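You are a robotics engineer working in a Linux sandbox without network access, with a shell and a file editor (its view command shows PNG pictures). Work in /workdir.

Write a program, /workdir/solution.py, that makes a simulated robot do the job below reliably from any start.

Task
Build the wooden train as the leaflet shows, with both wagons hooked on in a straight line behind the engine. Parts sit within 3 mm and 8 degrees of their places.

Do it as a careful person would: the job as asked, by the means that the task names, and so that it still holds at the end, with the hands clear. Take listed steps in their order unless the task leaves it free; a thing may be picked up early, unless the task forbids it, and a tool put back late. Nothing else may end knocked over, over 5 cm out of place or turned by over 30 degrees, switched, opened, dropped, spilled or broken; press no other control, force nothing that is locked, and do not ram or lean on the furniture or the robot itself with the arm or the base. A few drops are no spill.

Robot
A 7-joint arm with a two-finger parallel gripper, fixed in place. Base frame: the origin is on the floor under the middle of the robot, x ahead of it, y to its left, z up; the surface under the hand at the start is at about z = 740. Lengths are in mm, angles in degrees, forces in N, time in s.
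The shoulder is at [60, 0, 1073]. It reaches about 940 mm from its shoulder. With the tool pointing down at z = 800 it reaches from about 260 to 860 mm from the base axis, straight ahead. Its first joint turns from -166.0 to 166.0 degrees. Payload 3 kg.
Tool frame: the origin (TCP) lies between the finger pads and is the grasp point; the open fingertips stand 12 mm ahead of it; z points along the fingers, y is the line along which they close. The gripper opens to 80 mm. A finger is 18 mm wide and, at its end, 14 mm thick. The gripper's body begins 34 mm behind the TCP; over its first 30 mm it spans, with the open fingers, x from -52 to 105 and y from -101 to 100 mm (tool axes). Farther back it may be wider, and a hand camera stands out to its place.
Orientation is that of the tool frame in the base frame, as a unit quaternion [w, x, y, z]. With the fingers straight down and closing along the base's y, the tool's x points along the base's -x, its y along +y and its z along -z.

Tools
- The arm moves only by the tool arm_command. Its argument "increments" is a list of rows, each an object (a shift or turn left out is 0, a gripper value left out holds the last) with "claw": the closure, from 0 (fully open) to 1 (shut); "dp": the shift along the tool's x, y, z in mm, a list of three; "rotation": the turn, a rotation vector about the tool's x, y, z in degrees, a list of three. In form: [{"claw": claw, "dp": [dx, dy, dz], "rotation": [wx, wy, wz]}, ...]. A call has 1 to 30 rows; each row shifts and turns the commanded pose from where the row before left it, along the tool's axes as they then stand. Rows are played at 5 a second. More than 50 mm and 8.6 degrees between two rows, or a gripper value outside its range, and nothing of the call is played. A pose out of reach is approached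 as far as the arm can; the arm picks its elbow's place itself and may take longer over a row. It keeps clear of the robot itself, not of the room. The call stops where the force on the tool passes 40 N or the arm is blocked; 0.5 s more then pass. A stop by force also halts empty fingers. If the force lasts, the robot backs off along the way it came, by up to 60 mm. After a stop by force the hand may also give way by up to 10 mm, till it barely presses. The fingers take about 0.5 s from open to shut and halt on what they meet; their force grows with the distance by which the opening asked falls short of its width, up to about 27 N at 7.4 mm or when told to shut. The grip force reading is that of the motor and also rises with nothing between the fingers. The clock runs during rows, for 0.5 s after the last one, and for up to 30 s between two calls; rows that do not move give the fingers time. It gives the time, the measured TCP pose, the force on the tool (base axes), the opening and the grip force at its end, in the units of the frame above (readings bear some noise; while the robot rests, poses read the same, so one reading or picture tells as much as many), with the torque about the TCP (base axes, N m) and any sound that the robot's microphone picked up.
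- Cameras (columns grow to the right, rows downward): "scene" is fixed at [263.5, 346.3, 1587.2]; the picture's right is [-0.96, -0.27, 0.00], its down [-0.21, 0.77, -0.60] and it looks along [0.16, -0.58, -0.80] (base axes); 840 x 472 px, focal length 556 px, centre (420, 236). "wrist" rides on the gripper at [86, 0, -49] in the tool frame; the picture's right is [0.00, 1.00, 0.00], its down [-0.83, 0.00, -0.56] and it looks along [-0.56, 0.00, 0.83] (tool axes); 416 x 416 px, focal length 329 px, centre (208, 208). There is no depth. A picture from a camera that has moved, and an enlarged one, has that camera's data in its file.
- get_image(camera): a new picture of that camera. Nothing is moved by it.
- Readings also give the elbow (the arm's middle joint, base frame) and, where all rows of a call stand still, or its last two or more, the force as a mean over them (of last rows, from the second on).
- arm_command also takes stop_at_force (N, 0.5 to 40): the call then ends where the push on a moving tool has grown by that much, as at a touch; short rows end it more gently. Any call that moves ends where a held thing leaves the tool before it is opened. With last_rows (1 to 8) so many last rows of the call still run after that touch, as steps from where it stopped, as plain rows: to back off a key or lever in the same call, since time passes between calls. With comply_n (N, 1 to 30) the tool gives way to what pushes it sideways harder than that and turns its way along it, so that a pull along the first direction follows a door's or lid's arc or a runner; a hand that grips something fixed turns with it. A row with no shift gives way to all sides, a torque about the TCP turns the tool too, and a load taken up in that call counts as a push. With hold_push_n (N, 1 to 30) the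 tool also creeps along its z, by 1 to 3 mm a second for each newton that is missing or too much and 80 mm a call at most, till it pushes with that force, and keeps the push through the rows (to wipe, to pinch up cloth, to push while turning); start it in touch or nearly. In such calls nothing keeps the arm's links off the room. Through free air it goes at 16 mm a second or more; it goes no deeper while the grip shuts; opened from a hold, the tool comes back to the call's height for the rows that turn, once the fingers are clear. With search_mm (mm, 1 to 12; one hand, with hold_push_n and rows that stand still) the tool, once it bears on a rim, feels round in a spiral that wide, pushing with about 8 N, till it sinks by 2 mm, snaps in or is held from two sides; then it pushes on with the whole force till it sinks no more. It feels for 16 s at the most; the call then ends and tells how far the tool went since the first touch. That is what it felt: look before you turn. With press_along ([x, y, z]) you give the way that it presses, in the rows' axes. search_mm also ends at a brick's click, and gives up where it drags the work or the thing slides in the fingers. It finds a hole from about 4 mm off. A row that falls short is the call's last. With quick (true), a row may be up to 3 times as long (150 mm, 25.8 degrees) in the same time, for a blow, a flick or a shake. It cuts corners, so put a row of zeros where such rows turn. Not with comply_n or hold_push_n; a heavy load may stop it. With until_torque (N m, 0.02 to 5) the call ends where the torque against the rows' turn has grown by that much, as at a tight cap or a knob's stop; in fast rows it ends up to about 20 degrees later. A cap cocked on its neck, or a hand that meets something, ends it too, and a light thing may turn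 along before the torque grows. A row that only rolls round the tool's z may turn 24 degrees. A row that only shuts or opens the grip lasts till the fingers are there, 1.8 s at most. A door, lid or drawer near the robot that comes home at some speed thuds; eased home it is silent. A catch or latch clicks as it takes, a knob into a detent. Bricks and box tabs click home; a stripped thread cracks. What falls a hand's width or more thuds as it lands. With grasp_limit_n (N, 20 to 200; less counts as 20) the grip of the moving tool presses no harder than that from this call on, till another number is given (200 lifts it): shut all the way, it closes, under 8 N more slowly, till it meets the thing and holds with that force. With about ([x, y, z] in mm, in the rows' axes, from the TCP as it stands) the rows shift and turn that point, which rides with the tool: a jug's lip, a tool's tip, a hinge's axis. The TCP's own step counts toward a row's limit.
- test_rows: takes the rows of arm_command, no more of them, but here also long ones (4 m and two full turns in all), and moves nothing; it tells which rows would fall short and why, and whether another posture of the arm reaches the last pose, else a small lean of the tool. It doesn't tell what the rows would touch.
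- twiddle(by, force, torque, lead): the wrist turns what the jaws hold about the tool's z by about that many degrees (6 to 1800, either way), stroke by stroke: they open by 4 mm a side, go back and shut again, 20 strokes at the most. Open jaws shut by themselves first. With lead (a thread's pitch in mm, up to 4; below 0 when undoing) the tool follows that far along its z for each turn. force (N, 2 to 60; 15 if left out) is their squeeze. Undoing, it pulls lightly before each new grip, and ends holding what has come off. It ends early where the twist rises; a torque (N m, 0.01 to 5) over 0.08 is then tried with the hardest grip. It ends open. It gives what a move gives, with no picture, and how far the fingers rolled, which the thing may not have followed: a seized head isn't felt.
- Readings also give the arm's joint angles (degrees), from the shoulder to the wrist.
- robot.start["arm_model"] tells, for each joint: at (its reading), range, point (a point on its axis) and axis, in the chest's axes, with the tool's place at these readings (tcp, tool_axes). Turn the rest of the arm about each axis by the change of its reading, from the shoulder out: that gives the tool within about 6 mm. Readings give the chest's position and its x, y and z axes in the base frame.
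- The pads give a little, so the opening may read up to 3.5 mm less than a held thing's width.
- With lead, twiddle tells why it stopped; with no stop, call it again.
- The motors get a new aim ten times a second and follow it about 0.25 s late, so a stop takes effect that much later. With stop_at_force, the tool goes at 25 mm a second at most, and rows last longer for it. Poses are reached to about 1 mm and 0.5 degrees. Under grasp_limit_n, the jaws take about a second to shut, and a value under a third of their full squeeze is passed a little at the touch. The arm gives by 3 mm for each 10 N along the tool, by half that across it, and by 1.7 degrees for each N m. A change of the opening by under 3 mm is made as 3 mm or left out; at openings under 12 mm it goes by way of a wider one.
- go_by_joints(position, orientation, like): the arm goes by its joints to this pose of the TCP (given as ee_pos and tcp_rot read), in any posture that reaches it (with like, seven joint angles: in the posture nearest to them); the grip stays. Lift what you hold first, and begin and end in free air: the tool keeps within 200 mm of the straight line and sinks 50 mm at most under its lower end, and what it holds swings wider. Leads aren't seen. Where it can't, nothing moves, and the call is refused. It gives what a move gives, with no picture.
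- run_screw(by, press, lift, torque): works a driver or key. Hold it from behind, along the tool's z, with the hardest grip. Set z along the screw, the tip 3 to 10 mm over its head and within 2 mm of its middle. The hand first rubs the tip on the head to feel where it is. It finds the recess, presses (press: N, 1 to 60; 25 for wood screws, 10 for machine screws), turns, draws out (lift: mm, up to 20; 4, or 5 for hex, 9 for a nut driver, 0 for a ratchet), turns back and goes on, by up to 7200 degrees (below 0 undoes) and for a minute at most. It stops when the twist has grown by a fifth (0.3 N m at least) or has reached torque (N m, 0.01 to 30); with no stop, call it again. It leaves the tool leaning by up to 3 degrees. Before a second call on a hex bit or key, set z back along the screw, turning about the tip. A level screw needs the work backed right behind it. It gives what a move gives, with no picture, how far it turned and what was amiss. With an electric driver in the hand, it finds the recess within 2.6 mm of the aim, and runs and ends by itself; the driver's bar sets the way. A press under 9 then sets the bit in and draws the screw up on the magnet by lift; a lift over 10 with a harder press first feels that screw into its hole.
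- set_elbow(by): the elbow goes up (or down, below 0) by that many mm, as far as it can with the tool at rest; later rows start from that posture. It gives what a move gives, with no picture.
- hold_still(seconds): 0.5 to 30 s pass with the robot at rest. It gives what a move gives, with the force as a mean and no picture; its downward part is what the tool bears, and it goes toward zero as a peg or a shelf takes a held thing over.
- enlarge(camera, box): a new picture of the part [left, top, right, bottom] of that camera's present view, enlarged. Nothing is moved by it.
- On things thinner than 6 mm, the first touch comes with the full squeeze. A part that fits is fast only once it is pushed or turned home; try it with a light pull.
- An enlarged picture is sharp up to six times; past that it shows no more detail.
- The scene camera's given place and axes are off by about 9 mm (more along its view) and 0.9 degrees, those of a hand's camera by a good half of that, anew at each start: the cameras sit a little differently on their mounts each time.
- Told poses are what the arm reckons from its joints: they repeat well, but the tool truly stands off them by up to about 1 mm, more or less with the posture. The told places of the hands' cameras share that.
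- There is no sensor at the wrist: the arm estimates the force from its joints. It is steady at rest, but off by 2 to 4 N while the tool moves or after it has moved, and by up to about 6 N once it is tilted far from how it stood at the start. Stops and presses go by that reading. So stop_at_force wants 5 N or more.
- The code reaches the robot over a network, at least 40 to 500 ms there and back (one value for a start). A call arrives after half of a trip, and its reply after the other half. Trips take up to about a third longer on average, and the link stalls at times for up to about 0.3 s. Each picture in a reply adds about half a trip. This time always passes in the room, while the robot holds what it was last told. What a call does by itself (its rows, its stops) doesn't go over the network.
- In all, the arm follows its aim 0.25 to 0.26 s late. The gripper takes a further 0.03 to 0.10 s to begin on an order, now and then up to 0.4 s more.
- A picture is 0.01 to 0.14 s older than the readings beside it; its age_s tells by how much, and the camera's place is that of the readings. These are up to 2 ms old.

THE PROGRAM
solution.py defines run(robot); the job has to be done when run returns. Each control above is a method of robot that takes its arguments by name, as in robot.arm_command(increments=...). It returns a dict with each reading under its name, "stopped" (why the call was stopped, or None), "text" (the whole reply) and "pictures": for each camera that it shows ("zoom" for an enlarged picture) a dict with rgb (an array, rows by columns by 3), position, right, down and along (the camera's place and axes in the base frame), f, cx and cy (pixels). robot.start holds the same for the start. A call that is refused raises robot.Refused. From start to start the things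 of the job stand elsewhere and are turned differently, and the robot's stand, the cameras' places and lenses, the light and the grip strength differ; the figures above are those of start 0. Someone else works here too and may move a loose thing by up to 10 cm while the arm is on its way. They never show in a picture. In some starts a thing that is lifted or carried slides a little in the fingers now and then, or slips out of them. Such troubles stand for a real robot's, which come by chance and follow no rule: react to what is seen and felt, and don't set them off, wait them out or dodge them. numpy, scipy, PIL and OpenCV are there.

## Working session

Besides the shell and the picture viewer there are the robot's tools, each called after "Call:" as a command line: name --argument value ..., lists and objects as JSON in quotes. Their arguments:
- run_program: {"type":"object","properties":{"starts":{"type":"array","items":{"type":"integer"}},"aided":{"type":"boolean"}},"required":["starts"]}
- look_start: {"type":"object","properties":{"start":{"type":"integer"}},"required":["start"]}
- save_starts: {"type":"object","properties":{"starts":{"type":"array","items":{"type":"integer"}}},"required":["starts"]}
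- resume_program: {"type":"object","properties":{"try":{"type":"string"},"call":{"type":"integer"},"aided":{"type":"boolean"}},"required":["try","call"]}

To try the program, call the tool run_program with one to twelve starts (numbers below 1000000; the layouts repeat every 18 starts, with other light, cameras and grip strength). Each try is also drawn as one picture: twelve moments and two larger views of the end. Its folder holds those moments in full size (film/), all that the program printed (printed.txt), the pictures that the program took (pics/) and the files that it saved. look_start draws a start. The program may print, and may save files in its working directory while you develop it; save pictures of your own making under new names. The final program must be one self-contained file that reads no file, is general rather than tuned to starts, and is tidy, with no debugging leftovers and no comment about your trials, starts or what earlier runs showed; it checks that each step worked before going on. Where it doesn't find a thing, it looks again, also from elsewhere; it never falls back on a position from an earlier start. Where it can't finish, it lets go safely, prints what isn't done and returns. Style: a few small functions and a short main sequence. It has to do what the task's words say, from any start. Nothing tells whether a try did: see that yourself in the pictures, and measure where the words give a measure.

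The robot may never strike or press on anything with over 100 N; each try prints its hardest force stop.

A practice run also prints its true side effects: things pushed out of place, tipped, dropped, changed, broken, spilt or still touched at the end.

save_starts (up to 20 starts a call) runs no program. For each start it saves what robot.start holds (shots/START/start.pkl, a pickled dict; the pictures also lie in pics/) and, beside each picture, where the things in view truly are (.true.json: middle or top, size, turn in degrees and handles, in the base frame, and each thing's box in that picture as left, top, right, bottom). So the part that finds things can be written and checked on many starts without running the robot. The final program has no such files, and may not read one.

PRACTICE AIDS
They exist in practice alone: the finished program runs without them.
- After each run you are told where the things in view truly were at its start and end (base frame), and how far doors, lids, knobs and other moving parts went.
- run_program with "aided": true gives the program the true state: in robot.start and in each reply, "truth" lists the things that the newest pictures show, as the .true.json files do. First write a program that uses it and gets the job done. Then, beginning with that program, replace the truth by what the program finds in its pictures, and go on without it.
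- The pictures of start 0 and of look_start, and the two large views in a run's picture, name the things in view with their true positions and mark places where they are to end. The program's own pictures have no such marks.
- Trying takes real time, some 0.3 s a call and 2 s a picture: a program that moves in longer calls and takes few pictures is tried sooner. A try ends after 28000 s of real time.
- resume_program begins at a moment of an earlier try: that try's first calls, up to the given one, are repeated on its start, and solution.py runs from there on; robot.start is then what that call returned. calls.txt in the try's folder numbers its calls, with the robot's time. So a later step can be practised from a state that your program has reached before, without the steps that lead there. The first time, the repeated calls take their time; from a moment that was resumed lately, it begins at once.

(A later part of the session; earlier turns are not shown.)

```bash
cd /workdir && cat src/30_vision.py src/35_find.py
```

```text
# ---------------------------------------------------------------- pictures

COLOURS = ('table', 'red', 'orange', 'wood', 'yellow', 'green', 'teal', 'blue', 'white', 'black')
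UNKNOWN = 255


def ramp(x, zero, one):
    return np.clip((x - zero) / (one - zero), 0, 1)


def tones(rgb):
    """Two logarithmic colour differences and the brightness of each pixel."""
    logs = np.log(cv2.GaussianBlur(np.asarray(rgb, np.float32), (0, 0), 1.0) + 8)
    r, g, b = cv2.split(logs)
    return cv2.merge([r - (g + b) / 2, 0.866 * (g - b), logs.max(2)])


def commonest_tint(pictures):
    """The colour that fills most of these pictures: that of the table."""
    tints = np.vstack([tones(p['rgb'])[::4, ::4, :2].reshape(-1, 2) for p in pictures])
    counts, xs, ys = np.histogram2d(*tints.T, bins=150, range=[(-1.5, 1.5)] * 2)
    i, j = np.unravel_index(cv2.GaussianBlur(counts, (0, 0), 2).argmax(), counts.shape)
    return np.array([xs[i], ys[j]]) + 0.01


def table_tone(tone, tint):
    """The table's tone all over a picture, carried on smoothly behind the things on it."""
    small = tone[4::8, 4::8]
    smooth = norm(small - cv2.blur(tone, (9, 9))[4::8, 4::8], axis=2) < 0.04

    def likeness(reference, *widths):
        return smooth * np.exp(-np.sum(((small - reference) / widths) ** 2, 2) / 2) + 1e-12

    mean = np.r_[tint, 0]
    for widths in ((0.03, 0.03, 99), (0.03, 0.03, 0.5), (0.03, 0.03, 0.3)):
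        mean = np.average(small.reshape(-1, 3), 0, likeness(mean, *widths).ravel())
    field, gate = mean, likeness(mean, 0.04, 0.04, 0.3) > 0.1
    for _ in range(2):
        weight = gate * likeness(field, 0.04, 0.04, 0.25)
        mixed = cv2.GaussianBlur(np.dstack([small * weight[..., None], weight]), (0, 0), 5)
        field = (mixed[..., :3] + 0.05 * mean) / (mixed[..., 3:] + 0.05)
    return cv2.resize(field.astype(np.float32), tone.shape[1::-1])


def colour_maps(rgb, tint):
    """For each of COLOURS, how well each pixel matches it (0 to 1)."""
    tone = tones(rgb)
    x, y, level = cv2.split(tone - table_tone(tone, tint))
    strength, hue = cv2.cartToPolar(x, y, angleInDegrees=True)
    bluish = -0.7 * (x + y)

    def band(low, high, least, soft=8):
        off = np.abs(wrap(hue - (low + high) / 2)) - (high - low) / 2
        return ramp(off, soft, 0) * ramp(strength, 0.6 * least, least)

    pale = ramp(strength, 0.55, 0.4)
    white = np.maximum(ramp(bluish, 0.04, 0.09) * ramp(level, -0.6, -0.35), ramp(level, 0.15, 0.3))
    dark = np.maximum(ramp(level, -0.6, -0.9), ramp(bluish, 0.03, 0.08) * ramp(level, -0.2, -0.45))
    maps = {'table': ramp(strength, 0.12, 0.06) * ramp(np.abs(level + 0.3), 0.7, 0.5),
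            'red': band(-20, 10, 0.45), 'orange': band(16, 34, 0.45), 'wood': band(20, 50, 0.17),
            'yellow': band(42, 70, 0.35, 6), 'green': band(135, 176, 0.25),
            'teal': band(182, 203, 0.4), 'blue': band(203, 235, 0.6),
            'white': white * pale * ramp(bluish, -0.08, -0.02), 'black': dark * pale}
    return np.stack([maps[colour] for colour in COLOURS]).astype(np.float32)


class View:
    """A picture with its camera; `cover` lists (shape, pose) of the hand's things in view."""

    def __init__(self, picture, correction=np.eye(4), cover=(), tint=None):
        axes = np.c_[picture['right'], picture['down'], picture['along']]
        self.told = pose(picture['position'], Rotation.from_matrix(axes).as_rotvec(degrees=True))
        self.pose = self.told @ correction
        self.f = picture['f']
        self.centre = np.array([picture['cx'], picture['cy']]) - 0.5
        self.image = cv2.GaussianBlur(np.asarray(picture['rgb'], np.float32), (0, 0), 0.7)
        self.size = np.array(self.image.shape[1::-1])
        self.cover = list(cover)
        self.colours = None if tint is None else colour_maps(picture['rgb'], tint)

    @property
    def eye(self):
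        return self.pose[:3, 3]

    def project(self, points):
        local = (points - self.eye) @ self.pose[:3, :3]
        return self.centre + self.f * local[..., :2] / np.maximum(local[..., 2:], 1e-3)

    def inside(self, pixels, margin=3):
        return np.all((pixels >= margin) & (pixels <= self.size - 1 - margin), axis=-1)

    def ground(self, pixels, z=TABLE):
        """Where the rays of these pixels meet the level plane at height z."""
        flat = (np.asarray(pixels, float) - self.centre) / self.f
        rays = np.concatenate([flat, np.ones_like(flat[..., :1])], -1) @ self.pose[:3, :3].T
        return self.eye + rays * (z - self.eye[2]) / np.minimum(rays[..., 2:], -1e-3)

    def scale(self, point):
        """Pixels to the millimetre at a point."""
        return self.f / max((point - self.eye) @ self.pose[:3, 2], 1.0)

    def outline(self, corners):
        """The polygon that a convex solid covers in the picture."""
        depth = (corners - self.eye) @ self.pose[:3, 2] - 20
        if depth.min() < 0:
            ahead, behind = np.meshgrid(np.flatnonzero(depth > 0), np.flatnonzero(depth <= 0))
            a, b = corners[ahead.ravel()], corners[behind.ravel()]
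            share = (depth[ahead] / (depth[ahead] - depth[behind])).reshape(-1, 1)
            corners = np.vstack([corners[depth > 0], a + (b - a) * share])
        if len(corners) < 3:
            return None
        return cv2.convexHull(self.project(corners).astype(np.float32))[:, 0]

    def paint(self, bodies, size=None, origin=(0, 0), zoom=1.0):
        """A picture of colour numbers (0 where nothing is) of (shape, pose) bodies."""
        canvas = np.zeros(tuple(self.size[::-1] if size is None else size), np.uint8)
        for shape, T in bodies:
            patches = [(COLOURS.index(c), v) for c, v in zip(shape.colours, shape.corners)]
            patches += [(UNKNOWN, rim) for rim, facing in shape.rims
                        if facing * T[:3, 2] @ (self.eye - apply(T, rim[0])) > 0]
            for number, corners in patches:
                polygon = self.outline(apply(T, corners))
                if polygon is not None:
                    polygon = ((polygon - origin + 0.5) * zoom - 0.5) * 8
                    cv2.fillConvexPoly(canvas, polygon.round().astype(np.int32), number, shift=3)
        return canvas

    def steps(self, pixels, normals, reach):
        """Offset and strength of the best colour step along each normal, within reach."""
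        s = np.arange(-np.ceil(reach) - 1, np.ceil(reach) + 1.1, 0.5)
        line = pixels[:, None] + normals[:, None] * s[:, None]
        aside = normals[:, None, ::-1] * (1, -1)
        profile = sum(cv2.remap(self.image, (line + k * aside).astype(np.float32), None,
                                cv2.INTER_LINEAR, borderMode=cv2.BORDER_REPLICATE)
                      for k in (-1, 0, 1)) / 3
        change = profile[:, 2:] - profile[:, :-2]
        grey = change.mean(2)
        step = np.sqrt(grey ** 2 + 3 * np.sum((change - grey[..., None]) ** 2, 2))
        step /= profile[:, 1:-1].mean(2) + 50
        before, at, after, s = step[:, :-2], step[:, 1:-1], step[:, 2:], s[2:-2]
        merit = (at >= before) * (at >= after) * np.minimum(at, 0.2) * np.exp(-(s / reach) ** 2)
        best = np.arange(len(pixels)), merit.argmax(1)
        bend = np.minimum(before[best] - 2 * at[best] + after[best], -1e-6)
        offset = s[best[1]] + 0.25 * np.clip((before[best] - after[best]) / bend, -1, 1)
        return offset, ramp(at[best], 0.02, 0.07) * (merit[best] > 0)


# ---------------------------------------------------------------- fitting models to edges

def in_sight(points, shape, T, view, blockers):
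    """Numbers of those of a shape's points that show in the view, and their share of all that
    the shape itself doesn't hide."""
    chosen = np.flatnonzero(~shape.hides(points, apply(inv(T), view.eye)))
    count = max(len(chosen), 1)
    chosen = chosen[view.inside(view.project(apply(T, points[chosen])))]
    for margin, bodies in ((-1.0, view.cover), (0.3, blockers)):
        for other, where in bodies:
            local, eye = apply(inv(where) @ T, points[chosen]), apply(inv(where), view.eye)
            aside = norm(np.cross(unit(local - eye), other.centre - eye), axis=1)
            if np.any(aside < other.radius):
                chosen = chosen[~other.hides(local, eye, margin)]
    return chosen, len(chosen) / count


def visible_edges(shape, T, view, blockers):
    """Like in_sight, for the points of the shape's outline and sharp edges."""
    sight = unit(apply(inv(T), view.eye) - shape.edge)
    left, right = np.sum(sight * shape.left, 1), np.sum(sight * shape.right, 1)
    edges = np.flatnonzero((left * right < 0) | (shape.sharp & (left > 0.1) & (right > 0.1)))
    chosen, share = in_sight(shape.edge[edges], shape, T, view, blockers)
    return edges[chosen], share


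def match_edges(shape, T, view, chosen, reach):
    """For edge points: their places, offsets to the picture's edges (px), weights, and how
    the offsets change per mm of the points' movement."""
    points = apply(T, shape.edge[chosen])
    pixels = view.project(points)
    along = unit(view.project(points + 0.1 * shape.tangent[chosen] @ T[:3, :3].T) - pixels)
    normals = along[:, ::-1] * (-1, 1)
    offset, strength = view.steps(pixels, normals, reach)
    slope = np.stack([np.sum((view.project(points + 0.01 * axis) - pixels) * normals, 1) * 100
                      for axis in np.eye(3)], 1)
    return points, offset, strength, slope


def motion_rows(points, slope, frame):
    """How the offsets change with a shift and turn about the axes of a frame."""
    local = slope @ frame[:3, :3]
    return np.c_[local, np.radians(np.cross(apply(inv(frame), points), local))]


def fit(shape, T, views, blockers, spread, axes=np.eye(4), reaches=(4, 2.5, 1.5, 1, 0.7)):
    """Move a pose to where the shape's edges meet those of the pictures.

    spread is how far it may be off along and about the given axes. Returns the pose, the share
    of its visible edges that were found in the last view, and the share of edges that is visible.
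    """
    frame = axes.copy()
    frame[:3, 3] = apply(T, shape.centre)
    prior, change, start = np.diag(1 / np.square(spread)), np.zeros(6), inv(frame) @ T
    seen_at, support, share = None, 0.0, 0.0
    for reach in reaches:
        if seen_at is None or norm(change - seen_at) > 1.5:
            seen_at = change.copy()
            sights = [(view, *visible_edges(shape, T, view, blockers)) for view in views]
            sights = [sight for sight in sights if len(sight[1]) >= 12]
            if not sights:
                return T, 0.0, 0.0
            share = max(sight[2] for sight in sights)
        normal, right = prior.copy(), -prior @ change
        moved = frame @ pose(change[:3], change[3:])
        for view, chosen, _ in sights:
            pixels = max(2.0, reach * view.scale(frame[:3, 3]))
            points, offset, strength, slope = match_edges(shape, T, view, chosen, pixels)
            rows = motion_rows(points, slope, moved)
            weight = strength / (1 + (2.5 * offset / pixels) ** 2) ** 2
            normal += rows.T @ (rows * weight[:, None])
            right += rows.T @ (weight * offset)
            support = np.mean((strength > 0.3) & (np.abs(offset) < 0.6 * pixels))
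        change = change + np.linalg.solve(normal, right)
        T = frame @ pose(change[:3], change[3:]) @ start
    return T, support, share


# ---------------------------------------------------------------- finding things by colour

def open_pixels(view, blockers):
    """Where neither the hand nor one of the blockers is in the picture."""
    hidden = cv2.dilate(view.paint(view.cover), np.ones((7, 7))) | view.paint(blockers)
    return cv2.dilate(hidden, np.ones((3, 3))) == 0


def window(view, shape, T, spare):
    """Corner and size of a square of the picture round a thing, with `spare` mm to each side."""
    middle = apply(T, shape.centre)
    half = int(min(1.2 * (shape.radius + spare) * view.scale(middle), view.size.max())) + 4
    return view.project(middle).round().astype(int) - half, 2 * half


def crop(image, corner, size):
    """A square of an image, zero where it lies outside."""
    return cv2.warpAffine(image.astype(np.float32), np.float32(np.c_[np.eye(2), -corner]), (size, size))


def overlap(colour, shape, T, view, free):
    """How well a thing's outline and colours match the picture, and how much of it shows."""
    corner, size = window(view, shape, T, 5)
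    if np.any(corner > view.size) or np.any(corner + size < 0):
        return 0.0, 0.0
    painted, free = view.paint([(shape, T)], (size, size), corner), crop(free, corner, size) > 0
    own = crop(view.colours[COLOURS.index(colour)], corner, size)
    depth = cv2.distanceTransform(np.uint8(painted == 0), cv2.DIST_L2, 3)
    halo = (depth > 2) & (depth < 3 + 0.3 * np.count_nonzero(painted) ** 0.5) & free
    hits, area = 0.0, 0
    for number in np.setdiff1d(painted, (0, UNKNOWN)):
        patch = (painted == number) & free
        hits += crop(view.colours[number], corner, size)[patch].sum()
        area += patch.sum()
    shows = np.count_nonzero(painted[free]) / max(np.count_nonzero(painted), 1)
    return hits / max(area + own[halo].sum(), 1), shows


def presence(part, T, view, blockers):
    """How well a part's colour and edges show in a seat (0 to 1 each); None if it is hidden."""
    chosen, share = in_sight(part.shape.skin, part.shape, T, view, blockers)
    if share < 0.2:
        return None
    there, support, _ = fit(part.shape, T, [view], blockers, (1, 1, 1, 4, 4, 1),
                            reaches=(4, 3, 2, 1.2, 1))
    pixels = view.project(apply(there, part.shape.skin[chosen])).clip(0, view.size - 1)
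    colour = view.colours[(COLOURS.index(part.kind.colour), *pixels.round().astype(int).T[::-1])]
    away = norm(apply(there, part.shape.centre) - apply(T, part.shape.centre))
    return colour.mean(), support * (away < 4 and there[:3, 2] @ T[:3, 2] > np.cos(np.radians(12)))


def strangers(view, colours, blockers):
    """Places on the table where the view shows a thing of these colours that is no blocker."""
    free = cv2.erode(np.uint8(open_pixels(view, blockers)), np.ones((21, 21)))
    painted = view.colours[[COLOURS.index(colour) for colour in colours]].max(0) > 0.8
    solid = cv2.morphologyEx(painted * free, cv2.MORPH_OPEN, np.ones((9, 9)))
    _, _, stats, middles = cv2.connectedComponentsWithStats(solid)
    places, areas = view.ground(middles[1:], TABLE + 10), stats[1:, cv2.CC_STAT_AREA]
    return [place for place, area in zip(places, areas) if area > 150 * view.scale(place) ** 2]


def guesses(thing, rest, view, free):
    """Rough poses of a thing on the blobs of its colour; `rest` is the way it lies."""
    own = view.colours[COLOURS.index(thing.kind.colour)] * free
    solid = cv2.morphologyEx(np.uint8(own > 0.5), cv2.MORPH_OPEN, np.ones((4, 4)))
    _, _, stats, middles = cv2.connectedComponentsWithStats(solid)
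    centre, number = apply(rest, thing.shape.centre), COLOURS.index(thing.kind.colour)
    turn = thing.kind.turn if rest[2, 2] > 0.9 else 360
    for area, middle in zip(stats[1:, cv2.CC_STAT_AREA], middles[1:]):
        foot = view.ground(middle, TABLE + centre[2]) - (0, 0, centre[2])
        poses = [pose(foot, (0, 0, yaw)) @ shift(*-centre[:2]) @ rest
                 for yaw in range(0, max(turn, 1), 4 if thing.shape.radius > 50 else 10)]
        corner, size = window(view, thing.shape, poses[0], 0)
        expected = np.sum(view.paint([(thing.shape, poses[0])], (size, size), corner) == number)
        if not 0.2 * expected < area < 4 * expected or polar(foot)[1] > 1100:
            continue
        slack, zoom, found = size // 4, min(1, 120 / size), []
        numbers = [COLOURS.index(colour) for colour in set(thing.shape.colours)]
        maps = [crop((2 * view.colours[n] - 1) * free, corner - slack, size + 2 * slack) for n in numbers]
        patch = cv2.resize(np.dstack(maps), None, fx=zoom, fy=zoom, interpolation=cv2.INTER_AREA)
        for T in poses:
            painted = view.paint([(thing.shape, T)], (round(size * zoom),) * 2, corner, zoom)
            template = np.float32(painted[..., None] == numbers)
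            _, merit, _, at = cv2.minMaxLoc(cv2.matchTemplate(patch, template, cv2.TM_CCORR))
            there = view.ground(middle + np.array(at) / zoom - slack, TABLE + centre[2]) - foot
            found.append((merit / zoom ** 2, shift(*there[:2]) @ T))
        best = int(np.argmax([merit for merit, _ in found]))
        for i in (best, best - len(found) // 2) if turn == 360 else (best,):
            if found[i][0] > 0.25 * expected:
                yield found[i][1]


def likeness(colour, shape, T, views, frees, blockers):
    """How well edges and colours agree with a pose (0 to 1), and how many views' worth show it."""
    total, shown = 0.0, 1e-6
    for view, free in zip(views, frees):
        if overlap(colour, shape, T, view, free)[1] > 0.3:
            near, support, _ = fit(shape, T, [view], blockers, flat(2, 1), reaches=(4, 2.5, 1.2))
            match, shows = overlap(colour, shape, near, view, free)
            total, shown = total + shows ** 2 * (match + support) / 2, shown + shows ** 2
    return total / shown, shown


def flat(slide, turn):
    """The spread of a thing that rests on the table."""
    return slide, slide, 0.01, 0.01, 0.01, turn


def find(thing, views, blockers, rests=(np.eye(4),)):
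    """Poses at which a thing shows in the views, with their likeness, the best first."""
    frees, found = [open_pixels(view, blockers) for view in views], []
    for rest, (view, free) in product(rests, zip(views, frees)):
        for T in guesses(thing, rest, view, free):
            if any(score > 0.75 and norm(twist(inv(T) @ other)) < 20 for score, other in found):
                continue
            T, support, _ = fit(thing.shape, T, [view], blockers, flat(5, 6), reaches=(7, 5, 4, 3, 2))
            if support > 0.5 and overlap(thing.kind.colour, thing.shape, T, view, free)[0] > 0.4:
                score, shown = likeness(thing.kind.colour, thing.shape, T, views, frees, blockers)
                found.append((score * min(1, 0.5 + shown), T))
    return sorted(found, key=lambda entry: -entry[0])


def find_leaflet(shape, views):
    """The pose at which the sheet's foot and sides best part white from other colours."""
    inner = [(15, y) for y in np.linspace(-190, 190, 11)]
    outer = [(-15, y) for _, y in inner]
    for side, up in product((-1, 1), (30, 70, 110, 150, 190)):
        inner, outer = inner + [(up, side * 197)], outer + [(up, side * 225)]
    probes = apply(spin(y=-60), np.c_[inner + outer, np.zeros(2 * len(inner))]).clip(min=(-99, -999, 0))
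    whites = [np.where(open_pixels(view, []), cv2.blur(view.colours[COLOURS.index('white')], (9, 9)), np.nan)
              for view in views]
    middle = np.median([polar(view.eye)[0] for view in views])
    grid = np.array(list(product(np.arange(-50, 51, 2.5) + middle, range(450, 950, 20), range(-60, 61, 5))))
    for _ in range(2):
        places = SHOULDER[0] + grid[:, 1] * np.exp(1j * np.radians(grid[:, 0]))
        turned = places[:, None] + np.exp(1j * np.radians(grid[:, :1] + grid[:, 2:])) * (probes[:, :2] @ (1, 1j))
        points = np.dstack([turned.real, turned.imag, np.broadcast_to(TABLE + probes[:, 2], turned.shape)])
        merit = 0
        for view, white in zip(views, whites):
            pixels = view.project(points).astype(np.float32)
            seen = cv2.remap(white.astype(np.float32), pixels, None, cv2.INTER_NEAREST, borderValue=np.nan)
            merit += np.nansum(seen[:, :len(inner)] - seen[:, len(inner):] - 0.3, 1)
        best = merit.argmax()
        T = pose((places[best].real, places[best].imag, TABLE), (0, 0, grid[best, 0] + grid[best, 2]))
        grid = grid[best] + np.array(list(product(np.linspace(-1, 1, 9), repeat=3))) * (2.5, 20, 5)
    return fit(shape, T, views, [], flat(10, 3), reaches=(12, 8, 5, 4))[:2]


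# ---------------------------------------------------------------- the camera's place on the hand

def reconcile(shape, poses, views):
    """The correction of the told camera pose under which a thing's poses in several views agree.

    Returns the common pose, the correction, and the greatest disagreement left, in pixels.
    """
    marks = shape.skin[::50]
    seen = [view.project(apply(T, marks)) for T, view in zip(poses, views)]

    def unpack(x):
        return levelled(poses[0]) @ pose((*x[:2], 0), (0, 0, x[2])), pose(x[3:6], x[6:])

    def misses(x):
        T, correction = unpack(x)
        for view in views:
            view.pose = view.told @ correction
        return np.ravel([view.project(apply(T, marks)) - at for view, at in zip(views, seen)])

    result = least_squares(lambda x: np.r_[misses(x), x[3:] * (1, 1, 1, 5, 5, 5)], np.zeros(9),
                           loss='soft_l1')
    return (*unpack(result.x), np.sqrt(np.mean(misses(result.x).reshape(len(views), -1) ** 2, 1)).max())


def calibrate(shape, T, correction, views, blockers):
    """Fit a thing's pose on the table and the camera's correction to the edges in all views."""
    for reach in (5, 4, 3, 2, 1.5, 1, 0.7, 0.7):
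        normal, right = np.diag(1 / np.square(flat(5, 5) + (5, 5, 5, 1, 1, 1))), np.zeros(12)
        for view in views:
            chosen, _ = visible_edges(shape, T, view, blockers)
            pixels = max(2.0, reach * view.scale(T[:3, 3]))
            points, offset, strength, slope = match_edges(shape, T, view, chosen, pixels)
            rows = np.c_[motion_rows(points, slope, T), -motion_rows(points, slope, view.pose)]
            weight = strength / (1 + (2.5 * offset / pixels) ** 2) ** 2
            normal += rows.T @ (rows * weight[:, None])
            right += rows.T @ (weight * offset)
        change = np.linalg.solve(normal, right)
        T, correction = T @ pose(change[:3], change[3:6]), correction @ pose(change[6:9], change[9:])
        for view in views:
            view.pose = view.told @ correction
    return T, correction
```

```bash
cd /workdir && cat src/40_arm.py src/50_plan.py
```

```text
# ---------------------------------------------------------------- the arm

FLANGE, LINK = 207.0, 88.0  # from the TCP back to the last joint, and from there to the wrist


def polar(point):
    """Azimuth and distance of a point about the arm's first joint."""
    x, y = point[:2] - SHOULDER[:2]
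    return np.degrees(np.arctan2(y, x)), np.hypot(x, y)


def hand_pose(azimuth, radius, z, roll=0.0, lean_out=0.0, lean_aside=0.0):
    """A tool pose in polar terms. At roll 0 the camera is on the side of the base."""
    return (shift(*SHOULDER[:2]) @ spin(z=azimuth) @ pose((radius, 0, z), (lean_aside, -lean_out, 0))
            @ spin(z=roll) @ spin(y=180))


def hand_terms(T):
    """The inverse of hand_pose."""
    azimuth, radius = polar(T[:3, 3])
    local = spin(z=-azimuth) @ T @ spin(y=180)
    axis = np.cross((0, 0, 1), local[:3, 2])
    lean = unit(axis) * np.degrees(np.arctan2(norm(axis), local[2, 2]))
    roll = wrap(heading(spin(*-lean) @ local) - 45) + 45
    return np.array([azimuth, radius, T[2, 3], roll, -lean[1], lean[0]])


def posture(T):
    """Joint angles with the elbow on top, and the wrist's place as seen from the shoulder."""
    x, y, z = T[:3, :3].T
    flange = T[:3, 3] - FLANGE * z - SHOULDER
    forearm, upper, lower = unit(flange), 326.6, 392.8
    for _ in range(5):
        link = -unit(forearm - (forearm @ z) * z)
        wrist = flange + LINK * link
        span = norm(wrist)
        rise = np.arcsin(wrist[2] / span)
        beta, gamma = (np.arccos(np.clip((a * a + span ** 2 - b * b) / (2 * a * span), -1, 1))
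                       for a, b in ((upper, lower), (lower, upper)))
        pitch = rise - gamma - np.radians(12.1)
        forearm = np.r_[np.cos(pitch) * unit(wrist[:2]), np.sin(pitch)]
    joints = np.degrees([np.arctan2(wrist[1], wrist[0]), -rise - beta, 0, beta + gamma, 0,
                         np.arccos(forearm @ z), -np.arctan2(link @ y, link @ x)])
    joints += (0, 75.4, 0, 26.7, 0, 0, 0)
    joints[6] = wrap(joints[6] + 45) - 45
    return joints, wrist


def strain(T):
    """0 for an easy pose, rising toward the arm's limits, infinite beyond them."""
    joints, wrist = posture(T)
    span = norm(wrist)
    if span > 715 or joints[3] > 169 or joints[5] < 8 or abs(joints[6] + 45) > 156 or T[2, 2] > -0.4:
        return np.inf
    return max(0, span - 685) + max(0, joints[3] - 160) + max(0, abs(joints[6] + 45) - 120) / 5


def paced(route, length, angle, speed):
    """Poses of route(0..1), one a row, with a soft start and end; speed is in mm a row."""
    rows = max(length / speed, angle / min(7.5, speed / 3), 1)
    ramp_rows = int(min(2, rows / 2))
    steps = np.r_[np.arange(1, ramp_rows + 1), np.full(int(np.ceil(rows)) - ramp_rows, ramp_rows + 1),
                  np.arange(ramp_rows, 0, -1)]
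    return [route(s) for s in np.cumsum(steps) / steps.sum()]


def line(a, b, speed=40):
    step = twist(inv(a) @ b)
    return paced(lambda s: a @ pose(s * step[:3], s * step[3:]), norm(step[:3]), norm(step[3:]), speed)


def arc(a, b, speed=40):
    """Like line, but round the base, so that the wrist's roll stays within its range."""
    start, step = hand_terms(a), hand_terms(b) - hand_terms(a)
    length = norm([np.radians(step[0]) * max(start[1], start[1] + step[1]), step[1], step[2]])
    angle = norm([abs(step[0] + step[3]) + 0.3 * abs(step[0]), *step[4:]])
    return paced(lambda s: hand_pose(*(start + s * step)), length, 1.1 * angle, speed)


class Arm:
    """The robot's controls, in terms of tool poses; `aim` is the commanded pose."""

    def __init__(self, robot):
        self.robot, self.opening, self.adrift = robot, 80.0, False
        self.read(robot.start)
        self.aim = self.tool

    def read(self, reply):
        w, x, y, z = reply['tcp_rot']
        self.tool = pose(reply['ee_pos'], Rotation.from_quat([x, y, z, w]).as_rotvec(degrees=True))
        self.reply, self.width = reply, reply['grip_width']
        return reply.get('stopped')

    def follow(self, poses, rest=0, **options):
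        """Play the poses; returns why the arm stopped early, if it did."""
        pairs = list(zip([self.aim] + poses, poses))
        steps = [twist(inv(a) @ b) for a, b in pairs]
        rows = [{'dp': s[:3].tolist(), 'rotation': s[3:].tolist()} for s in steps] + [{}] * rest
        self.aim = poses[-1]
        for chunk in np.array_split(rows, -(-len(rows) // 30)):
            stopped = self.read(self.robot.arm_command(increments=list(chunk), **options))
            if stopped:
                way = [T for a, b in pairs for T in line(a, b, 0.3)]
                self.aim, self.adrift = min(way, key=lambda T: sum(differ(T, self.tool))), True
                return stopped
        return None

    def move(self, T, speed=40, rest=0, **options):
        return self.follow(line(self.aim, T, speed), rest, **options)

    def jump(self, T):
        """Go to a pose in free air by the joints, ending with the elbow on top."""
        x, y, z, w = Rotation.from_matrix(T[:3, :3]).as_quat().tolist()
        try:
            stopped = self.read(self.robot.go_by_joints(
                position=T[:3, 3].tolist(), orientation=[w, x, y, z], like=posture(T)[0].tolist()))
        except self.robot.Refused:
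            return self.follow(arc(self.aim, T), rest=1)
        self.aim, self.adrift = self.tool if stopped else T, bool(stopped)
        return stopped

    def jaws(self, opening):
        self.opening = float(np.clip(opening, 0, 80))
        self.read(self.robot.arm_command(increments=[{'claw': 1 - self.opening / 80}]))

    def picture(self):
        return self.robot.get_image(camera='wrist')['pictures']['wrist']


# ---------------------------------------------------------------- room and reach

Move = namedtuple('Move', 'cost thing grasp start goal')
NO_MOVE = Move(np.inf, None, None, None, None)


class Thing:
    """A part or vehicle; `load` lists (part, seat) of what it bears, `grasp` how it is held."""

    def __init__(self, name, kind, T=None):
        self.name, self.kind, self.shape, self.pose = name, kind, kind.shape, T
        self.load, self.grasp, self.loose = [], None, bool(kind.grips) and name != 'engine'

    @property
    def body(self):
        return self.shape, self.pose

    def bear(self, load):
        self.load = load
        self.shape = self.kind.shape.joined([(part.shape, seat) for part, seat in load])


def cloud(bodies):
    return np.vstack([apply(T, shape.skin) for shape, T in bodies]).astype(np.float32)


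def gaps(points, T, boxes, enough=25.0):
    """For boxes given in the frame T, the distance (up to `enough`) to the nearest point."""
    found = np.full(len(boxes), float(enough))
    for i, (low, high) in enumerate(boxes):
        middle, half = apply(T, (low + high) / 2), (high - low) / 2
        extent = np.abs(T[:3, :3]) @ (half + enough)
        near = points[points[:, 2] > middle[2] - extent[2]]
        near = near[np.abs(near[:, 0] - middle[0]) < extent[0]]
        near = near[np.abs(near[:, 1] - middle[1]) < extent[1]]
        found[i] = (np.abs((near - middle) @ T[:3, :3]) - half).max(1).min(initial=enough)
    return found


def lowest(T, boxes):
    """The height of the boxes' lowest corner."""
    return min(apply(T, boxes.mean(1))[:, 2] - np.ptp(boxes, axis=1) @ np.abs(T[2, :3]) / 2)


def around(points, T, reach=330):
    return points[norm(points[:, :2] - T[:2, 3], axis=1) < reach]


def room(points, T, boxes, enough):
    """Like gaps, for the hand's boxes and the arm's wrist."""
    wrist = apply(inv(T), SHOULDER + posture(T)[1]) + np.array([[[-55] * 3, [55] * 3]])
    return gaps(points, T, np.vstack([boxes, wrist]), enough)


class Grasp:
    """A way to hold a thing: the tool's pose in the thing's frame, and the jaws' widths."""

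    def __init__(self, tool, width, cost=0.0):
        self.tool, self.width, self.cost = tool, width, cost
        self.opening = min(width + 13, 80)
        self.boxes = hand_boxes(self.opening)

    def bother(self, T, points, margin=1.5):
        """The cost of using the grasp on the thing at T, among these obstacles."""
        tool = T @ self.tool
        if lowest(tool, self.boxes) < TABLE + 2 * margin - 1.5:
            return np.inf
        cost = max(strain(tool), strain(raised(tool, 60)))
        if np.isfinite(cost):
            free = room(points, tool, self.boxes, 12)
            cost += np.sum(100 / free - 100 / 12) if free.min() > margin + 0.5 else np.inf
        return cost


def upright_grasps(kind):
    for (point, azimuths, width, cost), tilt in product(kind.grips, TILTS):
        for azimuth in azimuths if kind.turn else (0,):
            tool = pose(point, (0, 0, azimuth)) @ spin(y=180 + tilt)
            yield Grasp(tool @ shift(z=min(0, 30 - abs(tilt)) / 4), width, cost + abs(tilt))


def fallen_grasps(kind, rest):
    """Grasps by which a fallen thing can be raised, and rough ones to get it out of a corner."""
    lying, heights = kind.rests[rest], kind.falls[rest - 1][1]
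    for azimuth, width in sorted({(a, grip[2]) for grip in kind.grips for a in grip[1]}):
        if abs(spin(z=azimuth)[:3, 1] @ lying[2, :3]) < 0.05:
            for z, tilt in product(heights, range(-180, 180, 3)):
                tool = pose((0, 0, z), (0, 0, azimuth)) @ spin(y=180 + tilt) @ shift(z=-4)
                lean = np.degrees(np.arccos(np.clip(-(lying @ tool)[2, 2], -1, 1)))
                if lean < 60:
                    yield Grasp(tool, width, (lean + abs(tilt) + z - heights[0]) / 2)
    for azimuth, tilt in product(AROUND, (0, 20, -20, 42)):
        low, high = bounds(kind.shape, spin(z=-azimuth) @ lying)[0]
        middle = (*(low + high)[:2] / 2, max(14, high[2] - 22))
        if high[1] - low[1] < 70:
            tool = inv(lying) @ spin(z=azimuth) @ pose(middle, (0, 180 + tilt, 0))
            yield Grasp(tool, high[1] - low[1], 100 + abs(tilt))


@lru_cache(maxsize=None)
def grasps(kind, shape, rest):
    """The ways to hold a thing that lies in a rest, with the hand clear of it and of the table."""
    found, lying = [], kind.rests[rest]
    for grasp in fallen_grasps(kind, rest) if rest else upright_grasps(kind):
        lack = max(0, 2 - lowest(lying @ grasp.tool, grasp.boxes))
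        grasp.tool = shift(*lack * lying[2, :3]) @ grasp.tool
        if lack < 4 and gaps(shape.skin, grasp.tool, grasp.boxes, 2).min() > 1.5:
            found.append(grasp)
    return found


def alike(kind, T):
    """The turns of a pose about the vertical that make no difference to a thing."""
    return [pose(T[:3, 3], (0, 0, turn)) @ shift(*-T[:3, 3]) @ T
            for turn in range(0, 360, 360 if kind.rest(T) else kind.turn or 15)]


def best_move(thing, goal, points):
    """The cheapest way to move a thing to a goal among obstacles; with no goal, to pick it up."""
    kind = thing.kind
    if thing.grasp:
        goals = alike(kind, thing.pose if goal is None else goal)
        costs = [0 if goal is None else thing.grasp.bother(T, points, 0) for T in goals]
        return Move(min(costs), thing, thing.grasp, thing.pose, goals[np.argmin(costs)])
    rest, here, best = kind.rest(thing.pose), around(points, thing.pose), NO_MOVE
    starts = alike(kind, kind.grounded(thing.pose))[:1 if kind.turn else None]
    goals, there = (starts, None) if goal is None else (alike(kind, goal), around(points, goal))
    for grasp in sorted(grasps(kind, thing.shape, rest), key=lambda grasp: grasp.cost):
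        if grasp.cost >= best.cost or lowest(goals[0] @ grasp.tool, grasp.boxes) < TABLE:
            continue
        costs = np.array([[grasp.cost + grasp.bother(T, here)] for T in starts])
        if goal is not None and costs.min() < best.cost:
            first, last = ([hand_terms(T @ grasp.tool)[3] for T in Ts] for Ts in (starts, goals))
            costs = costs + [grasp.bother(T, there) for T in goals]
            costs += np.abs(np.subtract.outer(first, last)) / 60
        i, j = np.unravel_index(costs.argmin(), costs.shape)
        if costs[i, j] < best.cost:
            best = Move(costs[i, j], thing, grasp, starts[i], goals[j])
    return best


def stances(thing):
    """Ways to let go of a thing over the origin, with their costs; upright is best.

    Where the hand can't turn a fallen thing all the way, it may be let go a little short.
    """
    kind, up = thing.kind, thing.pose[2, :3]
    for rest in kind.rests[:1 if up[2] > 0.9 else None]:
        axis, cost = np.cross(rest[2, :3], up), 200 * (1 - rest[2, 2]) ** 2
        for share in (0, 0.5, 1) if norm(axis) > 0.5 else (0,):
            leaning = rest @ spin(*-share * (kind.lean if rest[2, 2] > 0.9 else 14) * unit(axis))
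            yield cost + 20 * share, landed(thing.shape, leaning)


def turns(kind, stance):
    """The headings worth trying for a thing that is put down in a stance."""
    return range(0, 360 if kind.rest(stance) else max(kind.turn, 1), 45)


def route(start, end, points, boxes):
    """Poses from one place to another: up, round the base at the least clear height, and down."""
    a, b = hand_terms(start), hand_terms(end)
    ways = sorted(product((2000, 560, 430), range(0, 331, 30)), key=lambda w: w[1] + 6e4 / w[0])
    for least, (radius, rise) in product((15, 6), ways):
        z = max(a[2], b[2]) + rise
        corners = [hand_pose(t[0], min(t[1], limit), z, *t[3:])
                   for t, limit in ((a, 2000), (a, radius), (b, radius), (b, 2000))]
        level = [T for p, q in zip(corners, corners[1:]) if not np.allclose(p, q) for T in arc(p, q)]
        if z < 1150 and all(np.isfinite(strain(T)) and room(points, T, boxes, least).min() >= least
                            for T in level):
            return ((line(start, corners[0]) if z > a[2] + 1 else []) + level
                    + (line(corners[-1], end) if z > b[2] + 1 else [])) or [end]
    raise Trouble('no clear way for the hand')


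class Layout:
    """Where everything is, and what to move next."""

    def __init__(self):
        self.kinds, self.things, self.area, self.placed = catalogue(), [], None, {}
        self.missing = [Thing(name, kind) for name, kind in self.kinds.items()
                        for _ in range(max(1, [step[0] for step in STEPS].count(name)))]
        self.fixtures = [(Shape([('white', lathe([(105, 0), (105, 450)]))]), shift(60, 0, TABLE))]

    @property
    def todo(self):
        return [step for step in range(len(STEPS)) if step not in self.placed]

    def attach(self, step, thing, carrier, seat):
        """Note that a step is done."""
        self.placed[step], thing.loose, thing.pose = thing, False, carrier.pose @ seat
        if thing.kind.turn < 360:
            carrier.bear(carrier.load + [(thing, seat)])
            self.things.remove(thing)

    def detach(self, thing, carrier):
        """Note that a part is not in its seat after all."""
        self.placed = {step: part for step, part in self.placed.items() if part is not thing}
        carrier.bear([entry for entry in carrier.load if entry[0] is not thing])
        thing.loose = True
        self.missing.append(thing)

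    def named(self, name):
        return [thing for thing in self.things if thing.name == name]

    def lose(self, thing):
        self.things.remove(thing)
        self.missing.append(thing)

    def found(self, thing, T):
        thing.pose = T
        self.missing.remove(thing)
        self.things.append(thing)

    def bodies(self, *but):
        return self.fixtures + [t.body for t in self.things if t not in but and not t.grasp]

    def seat(self, step):
        """Where the part of a step belongs, as the train stands now."""
        _, carrier, place, _ = STEPS[step]
        if self.named(carrier)[0].loose:
            return self.seat([s[0] for s in STEPS].index(carrier)) @ shift(*place)
        return self.named(carrier)[0].pose @ shift(*place)

    def coming(self, until):
        """The bodies that the train gains before a step."""
        return [(self.kinds[STEPS[step][0]].shape, self.seat(step)) for step in self.todo if step < until]

    def next_move(self):
        """The move that does the next step, or one that makes room for it; and which it is."""
        step, loose = self.todo[0], [thing for thing in self.things if thing.loose]
        goal, now, new = self.seat(step), self.bodies(*loose), self.coming(step + 1)
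        parts = sorted(self.named(STEPS[step][0]),
                       key=lambda t: (not t.grasp, norm(t.pose[:2, 3] - goal[:2, 3])))
        for thing in loose:
            if thing is parts[0] or norm(thing.pose[:2, 3] - goal[:2, 3]) > 250:
                continue
            before, after = (best_move(thing, None, cloud(b)).cost for b in (now, now + new))
            covered = gaps(cloud([thing.body]), goal, bounds(new[0][0]))[0] < 12
            if covered or after > max(40, before + 20):
                return self.parking(thing), False
        move = best_move(parts[0], goal, cloud(self.bodies(parts[0])))
        if move.cost > 50:
            other = self.hindrance(parts[0], goal, move.cost - 30)
            if other or np.isinf(move.cost):
                return self.parking(other or parts[0]), False
        return move, True

    def hindrance(self, thing, goal, limit):
        """A loose thing without which a move would cost less than the limit."""
        others = [t for t in self.things if t.loose and t is not thing]
        move = best_move(thing, goal, cloud(self.bodies(thing, *others)))
        if move.cost >= limit:
            return None
        bother = [sum(move.grasp.bother(T, cloud([other.body])) for T in (move.start, move.goal))
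                  for other in others]
        return others[np.argmax(bother)] if others else None

    def outside(self, places):
        """How far places lie outside the area that is known to be table."""
        return (places @ self.area.equations[:, :2].T + self.area.equations[:, 2]).max(1)

    def spots(self, thing):
        """Free places on the table, away from the train and within easy reach, the best first."""
        low, high = self.area.min_bound, self.area.max_bound
        grid = np.array(list(product(*(np.arange(a, b, 15) for a, b in zip(low, high)))))
        size = norm(thing.shape.skin[:, :2], axis=1).max()
        others, train = (cKDTree(cloud(b)[::3, :2]).query(grid)[0] - size
                         for b in (self.bodies(thing), self.coming(len(STEPS))))
        radius, way = norm(grid - SHOULDER[:2], axis=1), norm(grid - thing.pose[:2, 3], axis=1)
        cost = (np.maximum(0, 60 - others) + np.maximum(0, 90 - train) / 2 + way / 20
                + np.maximum(0, np.abs(radius - 500) - 140) / 2)
        cost[(self.outside(grid) > -size) | (others < 15) | (train < 25)] = np.inf
        while np.isfinite(cost.min()):
            best = grid[cost.argmin()]
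            cost[norm(grid - best, axis=1) < 40] = np.inf
            yield best

    def sequel(self, thing, goal, points):
        """The cost of what comes after putting a thing down: seating it, or else raising it."""
        parked = Thing(thing.name, thing.kind, thing.kind.grounded(goal))
        if thing.kind.rest(goal) == 0:
            step = max(i for i, s in enumerate(STEPS) if s[0] == thing.name)
            later = cloud(self.bodies(*[t for t in self.things if t.loose]) + self.coming(step))
            return min(100, best_move(parked, self.seat(step), later).cost)
        place = pose((*goal[:2, 3], TABLE), (0, 0, polar(goal[:3, 3])[0]))
        return min(best_move(parked, place @ spin(z=turn) @ stance, points).cost
                   for _, stance in stances(parked) if stance[2, 2] > parked.pose[2, 2] + 0.3
                   for turn in turns(thing.kind, stance))

    def parking(self, thing, depth=0):
        """A move to a free place from which the thing can later go to its seat."""
        points = cloud(self.bodies(thing))
        lifting = best_move(thing, None, points).cost
        if lifting > 90 and depth < 3:
            other = self.hindrance(thing, None, lifting - 40)
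            if other:
                return self.parking(other, depth + 1)
        best, least, spots = NO_MOVE, np.inf, list(islice(self.spots(thing), 8))
        choices = [(toll + 12 * rank, pose((*spot, TABLE), (0, 0, polar(spot)[0] + turn)) @ stance)
                   for (toll, stance), (rank, spot) in product(stances(thing), enumerate(spots))
                   for turn in turns(thing.kind, stance)]
        for toll, goal in sorted(choices, key=lambda choice: choice[0]):
            move = best_move(thing, goal, points) if toll + 70 < least else NO_MOVE
            if toll + move.cost < least:
                cost = toll + move.cost + self.sequel(thing, move.goal, points)
                if cost < least:
                    best, least = move, cost
        if best is NO_MOVE:
            raise Trouble(f'no way to move the {thing.name}')
        return best
```

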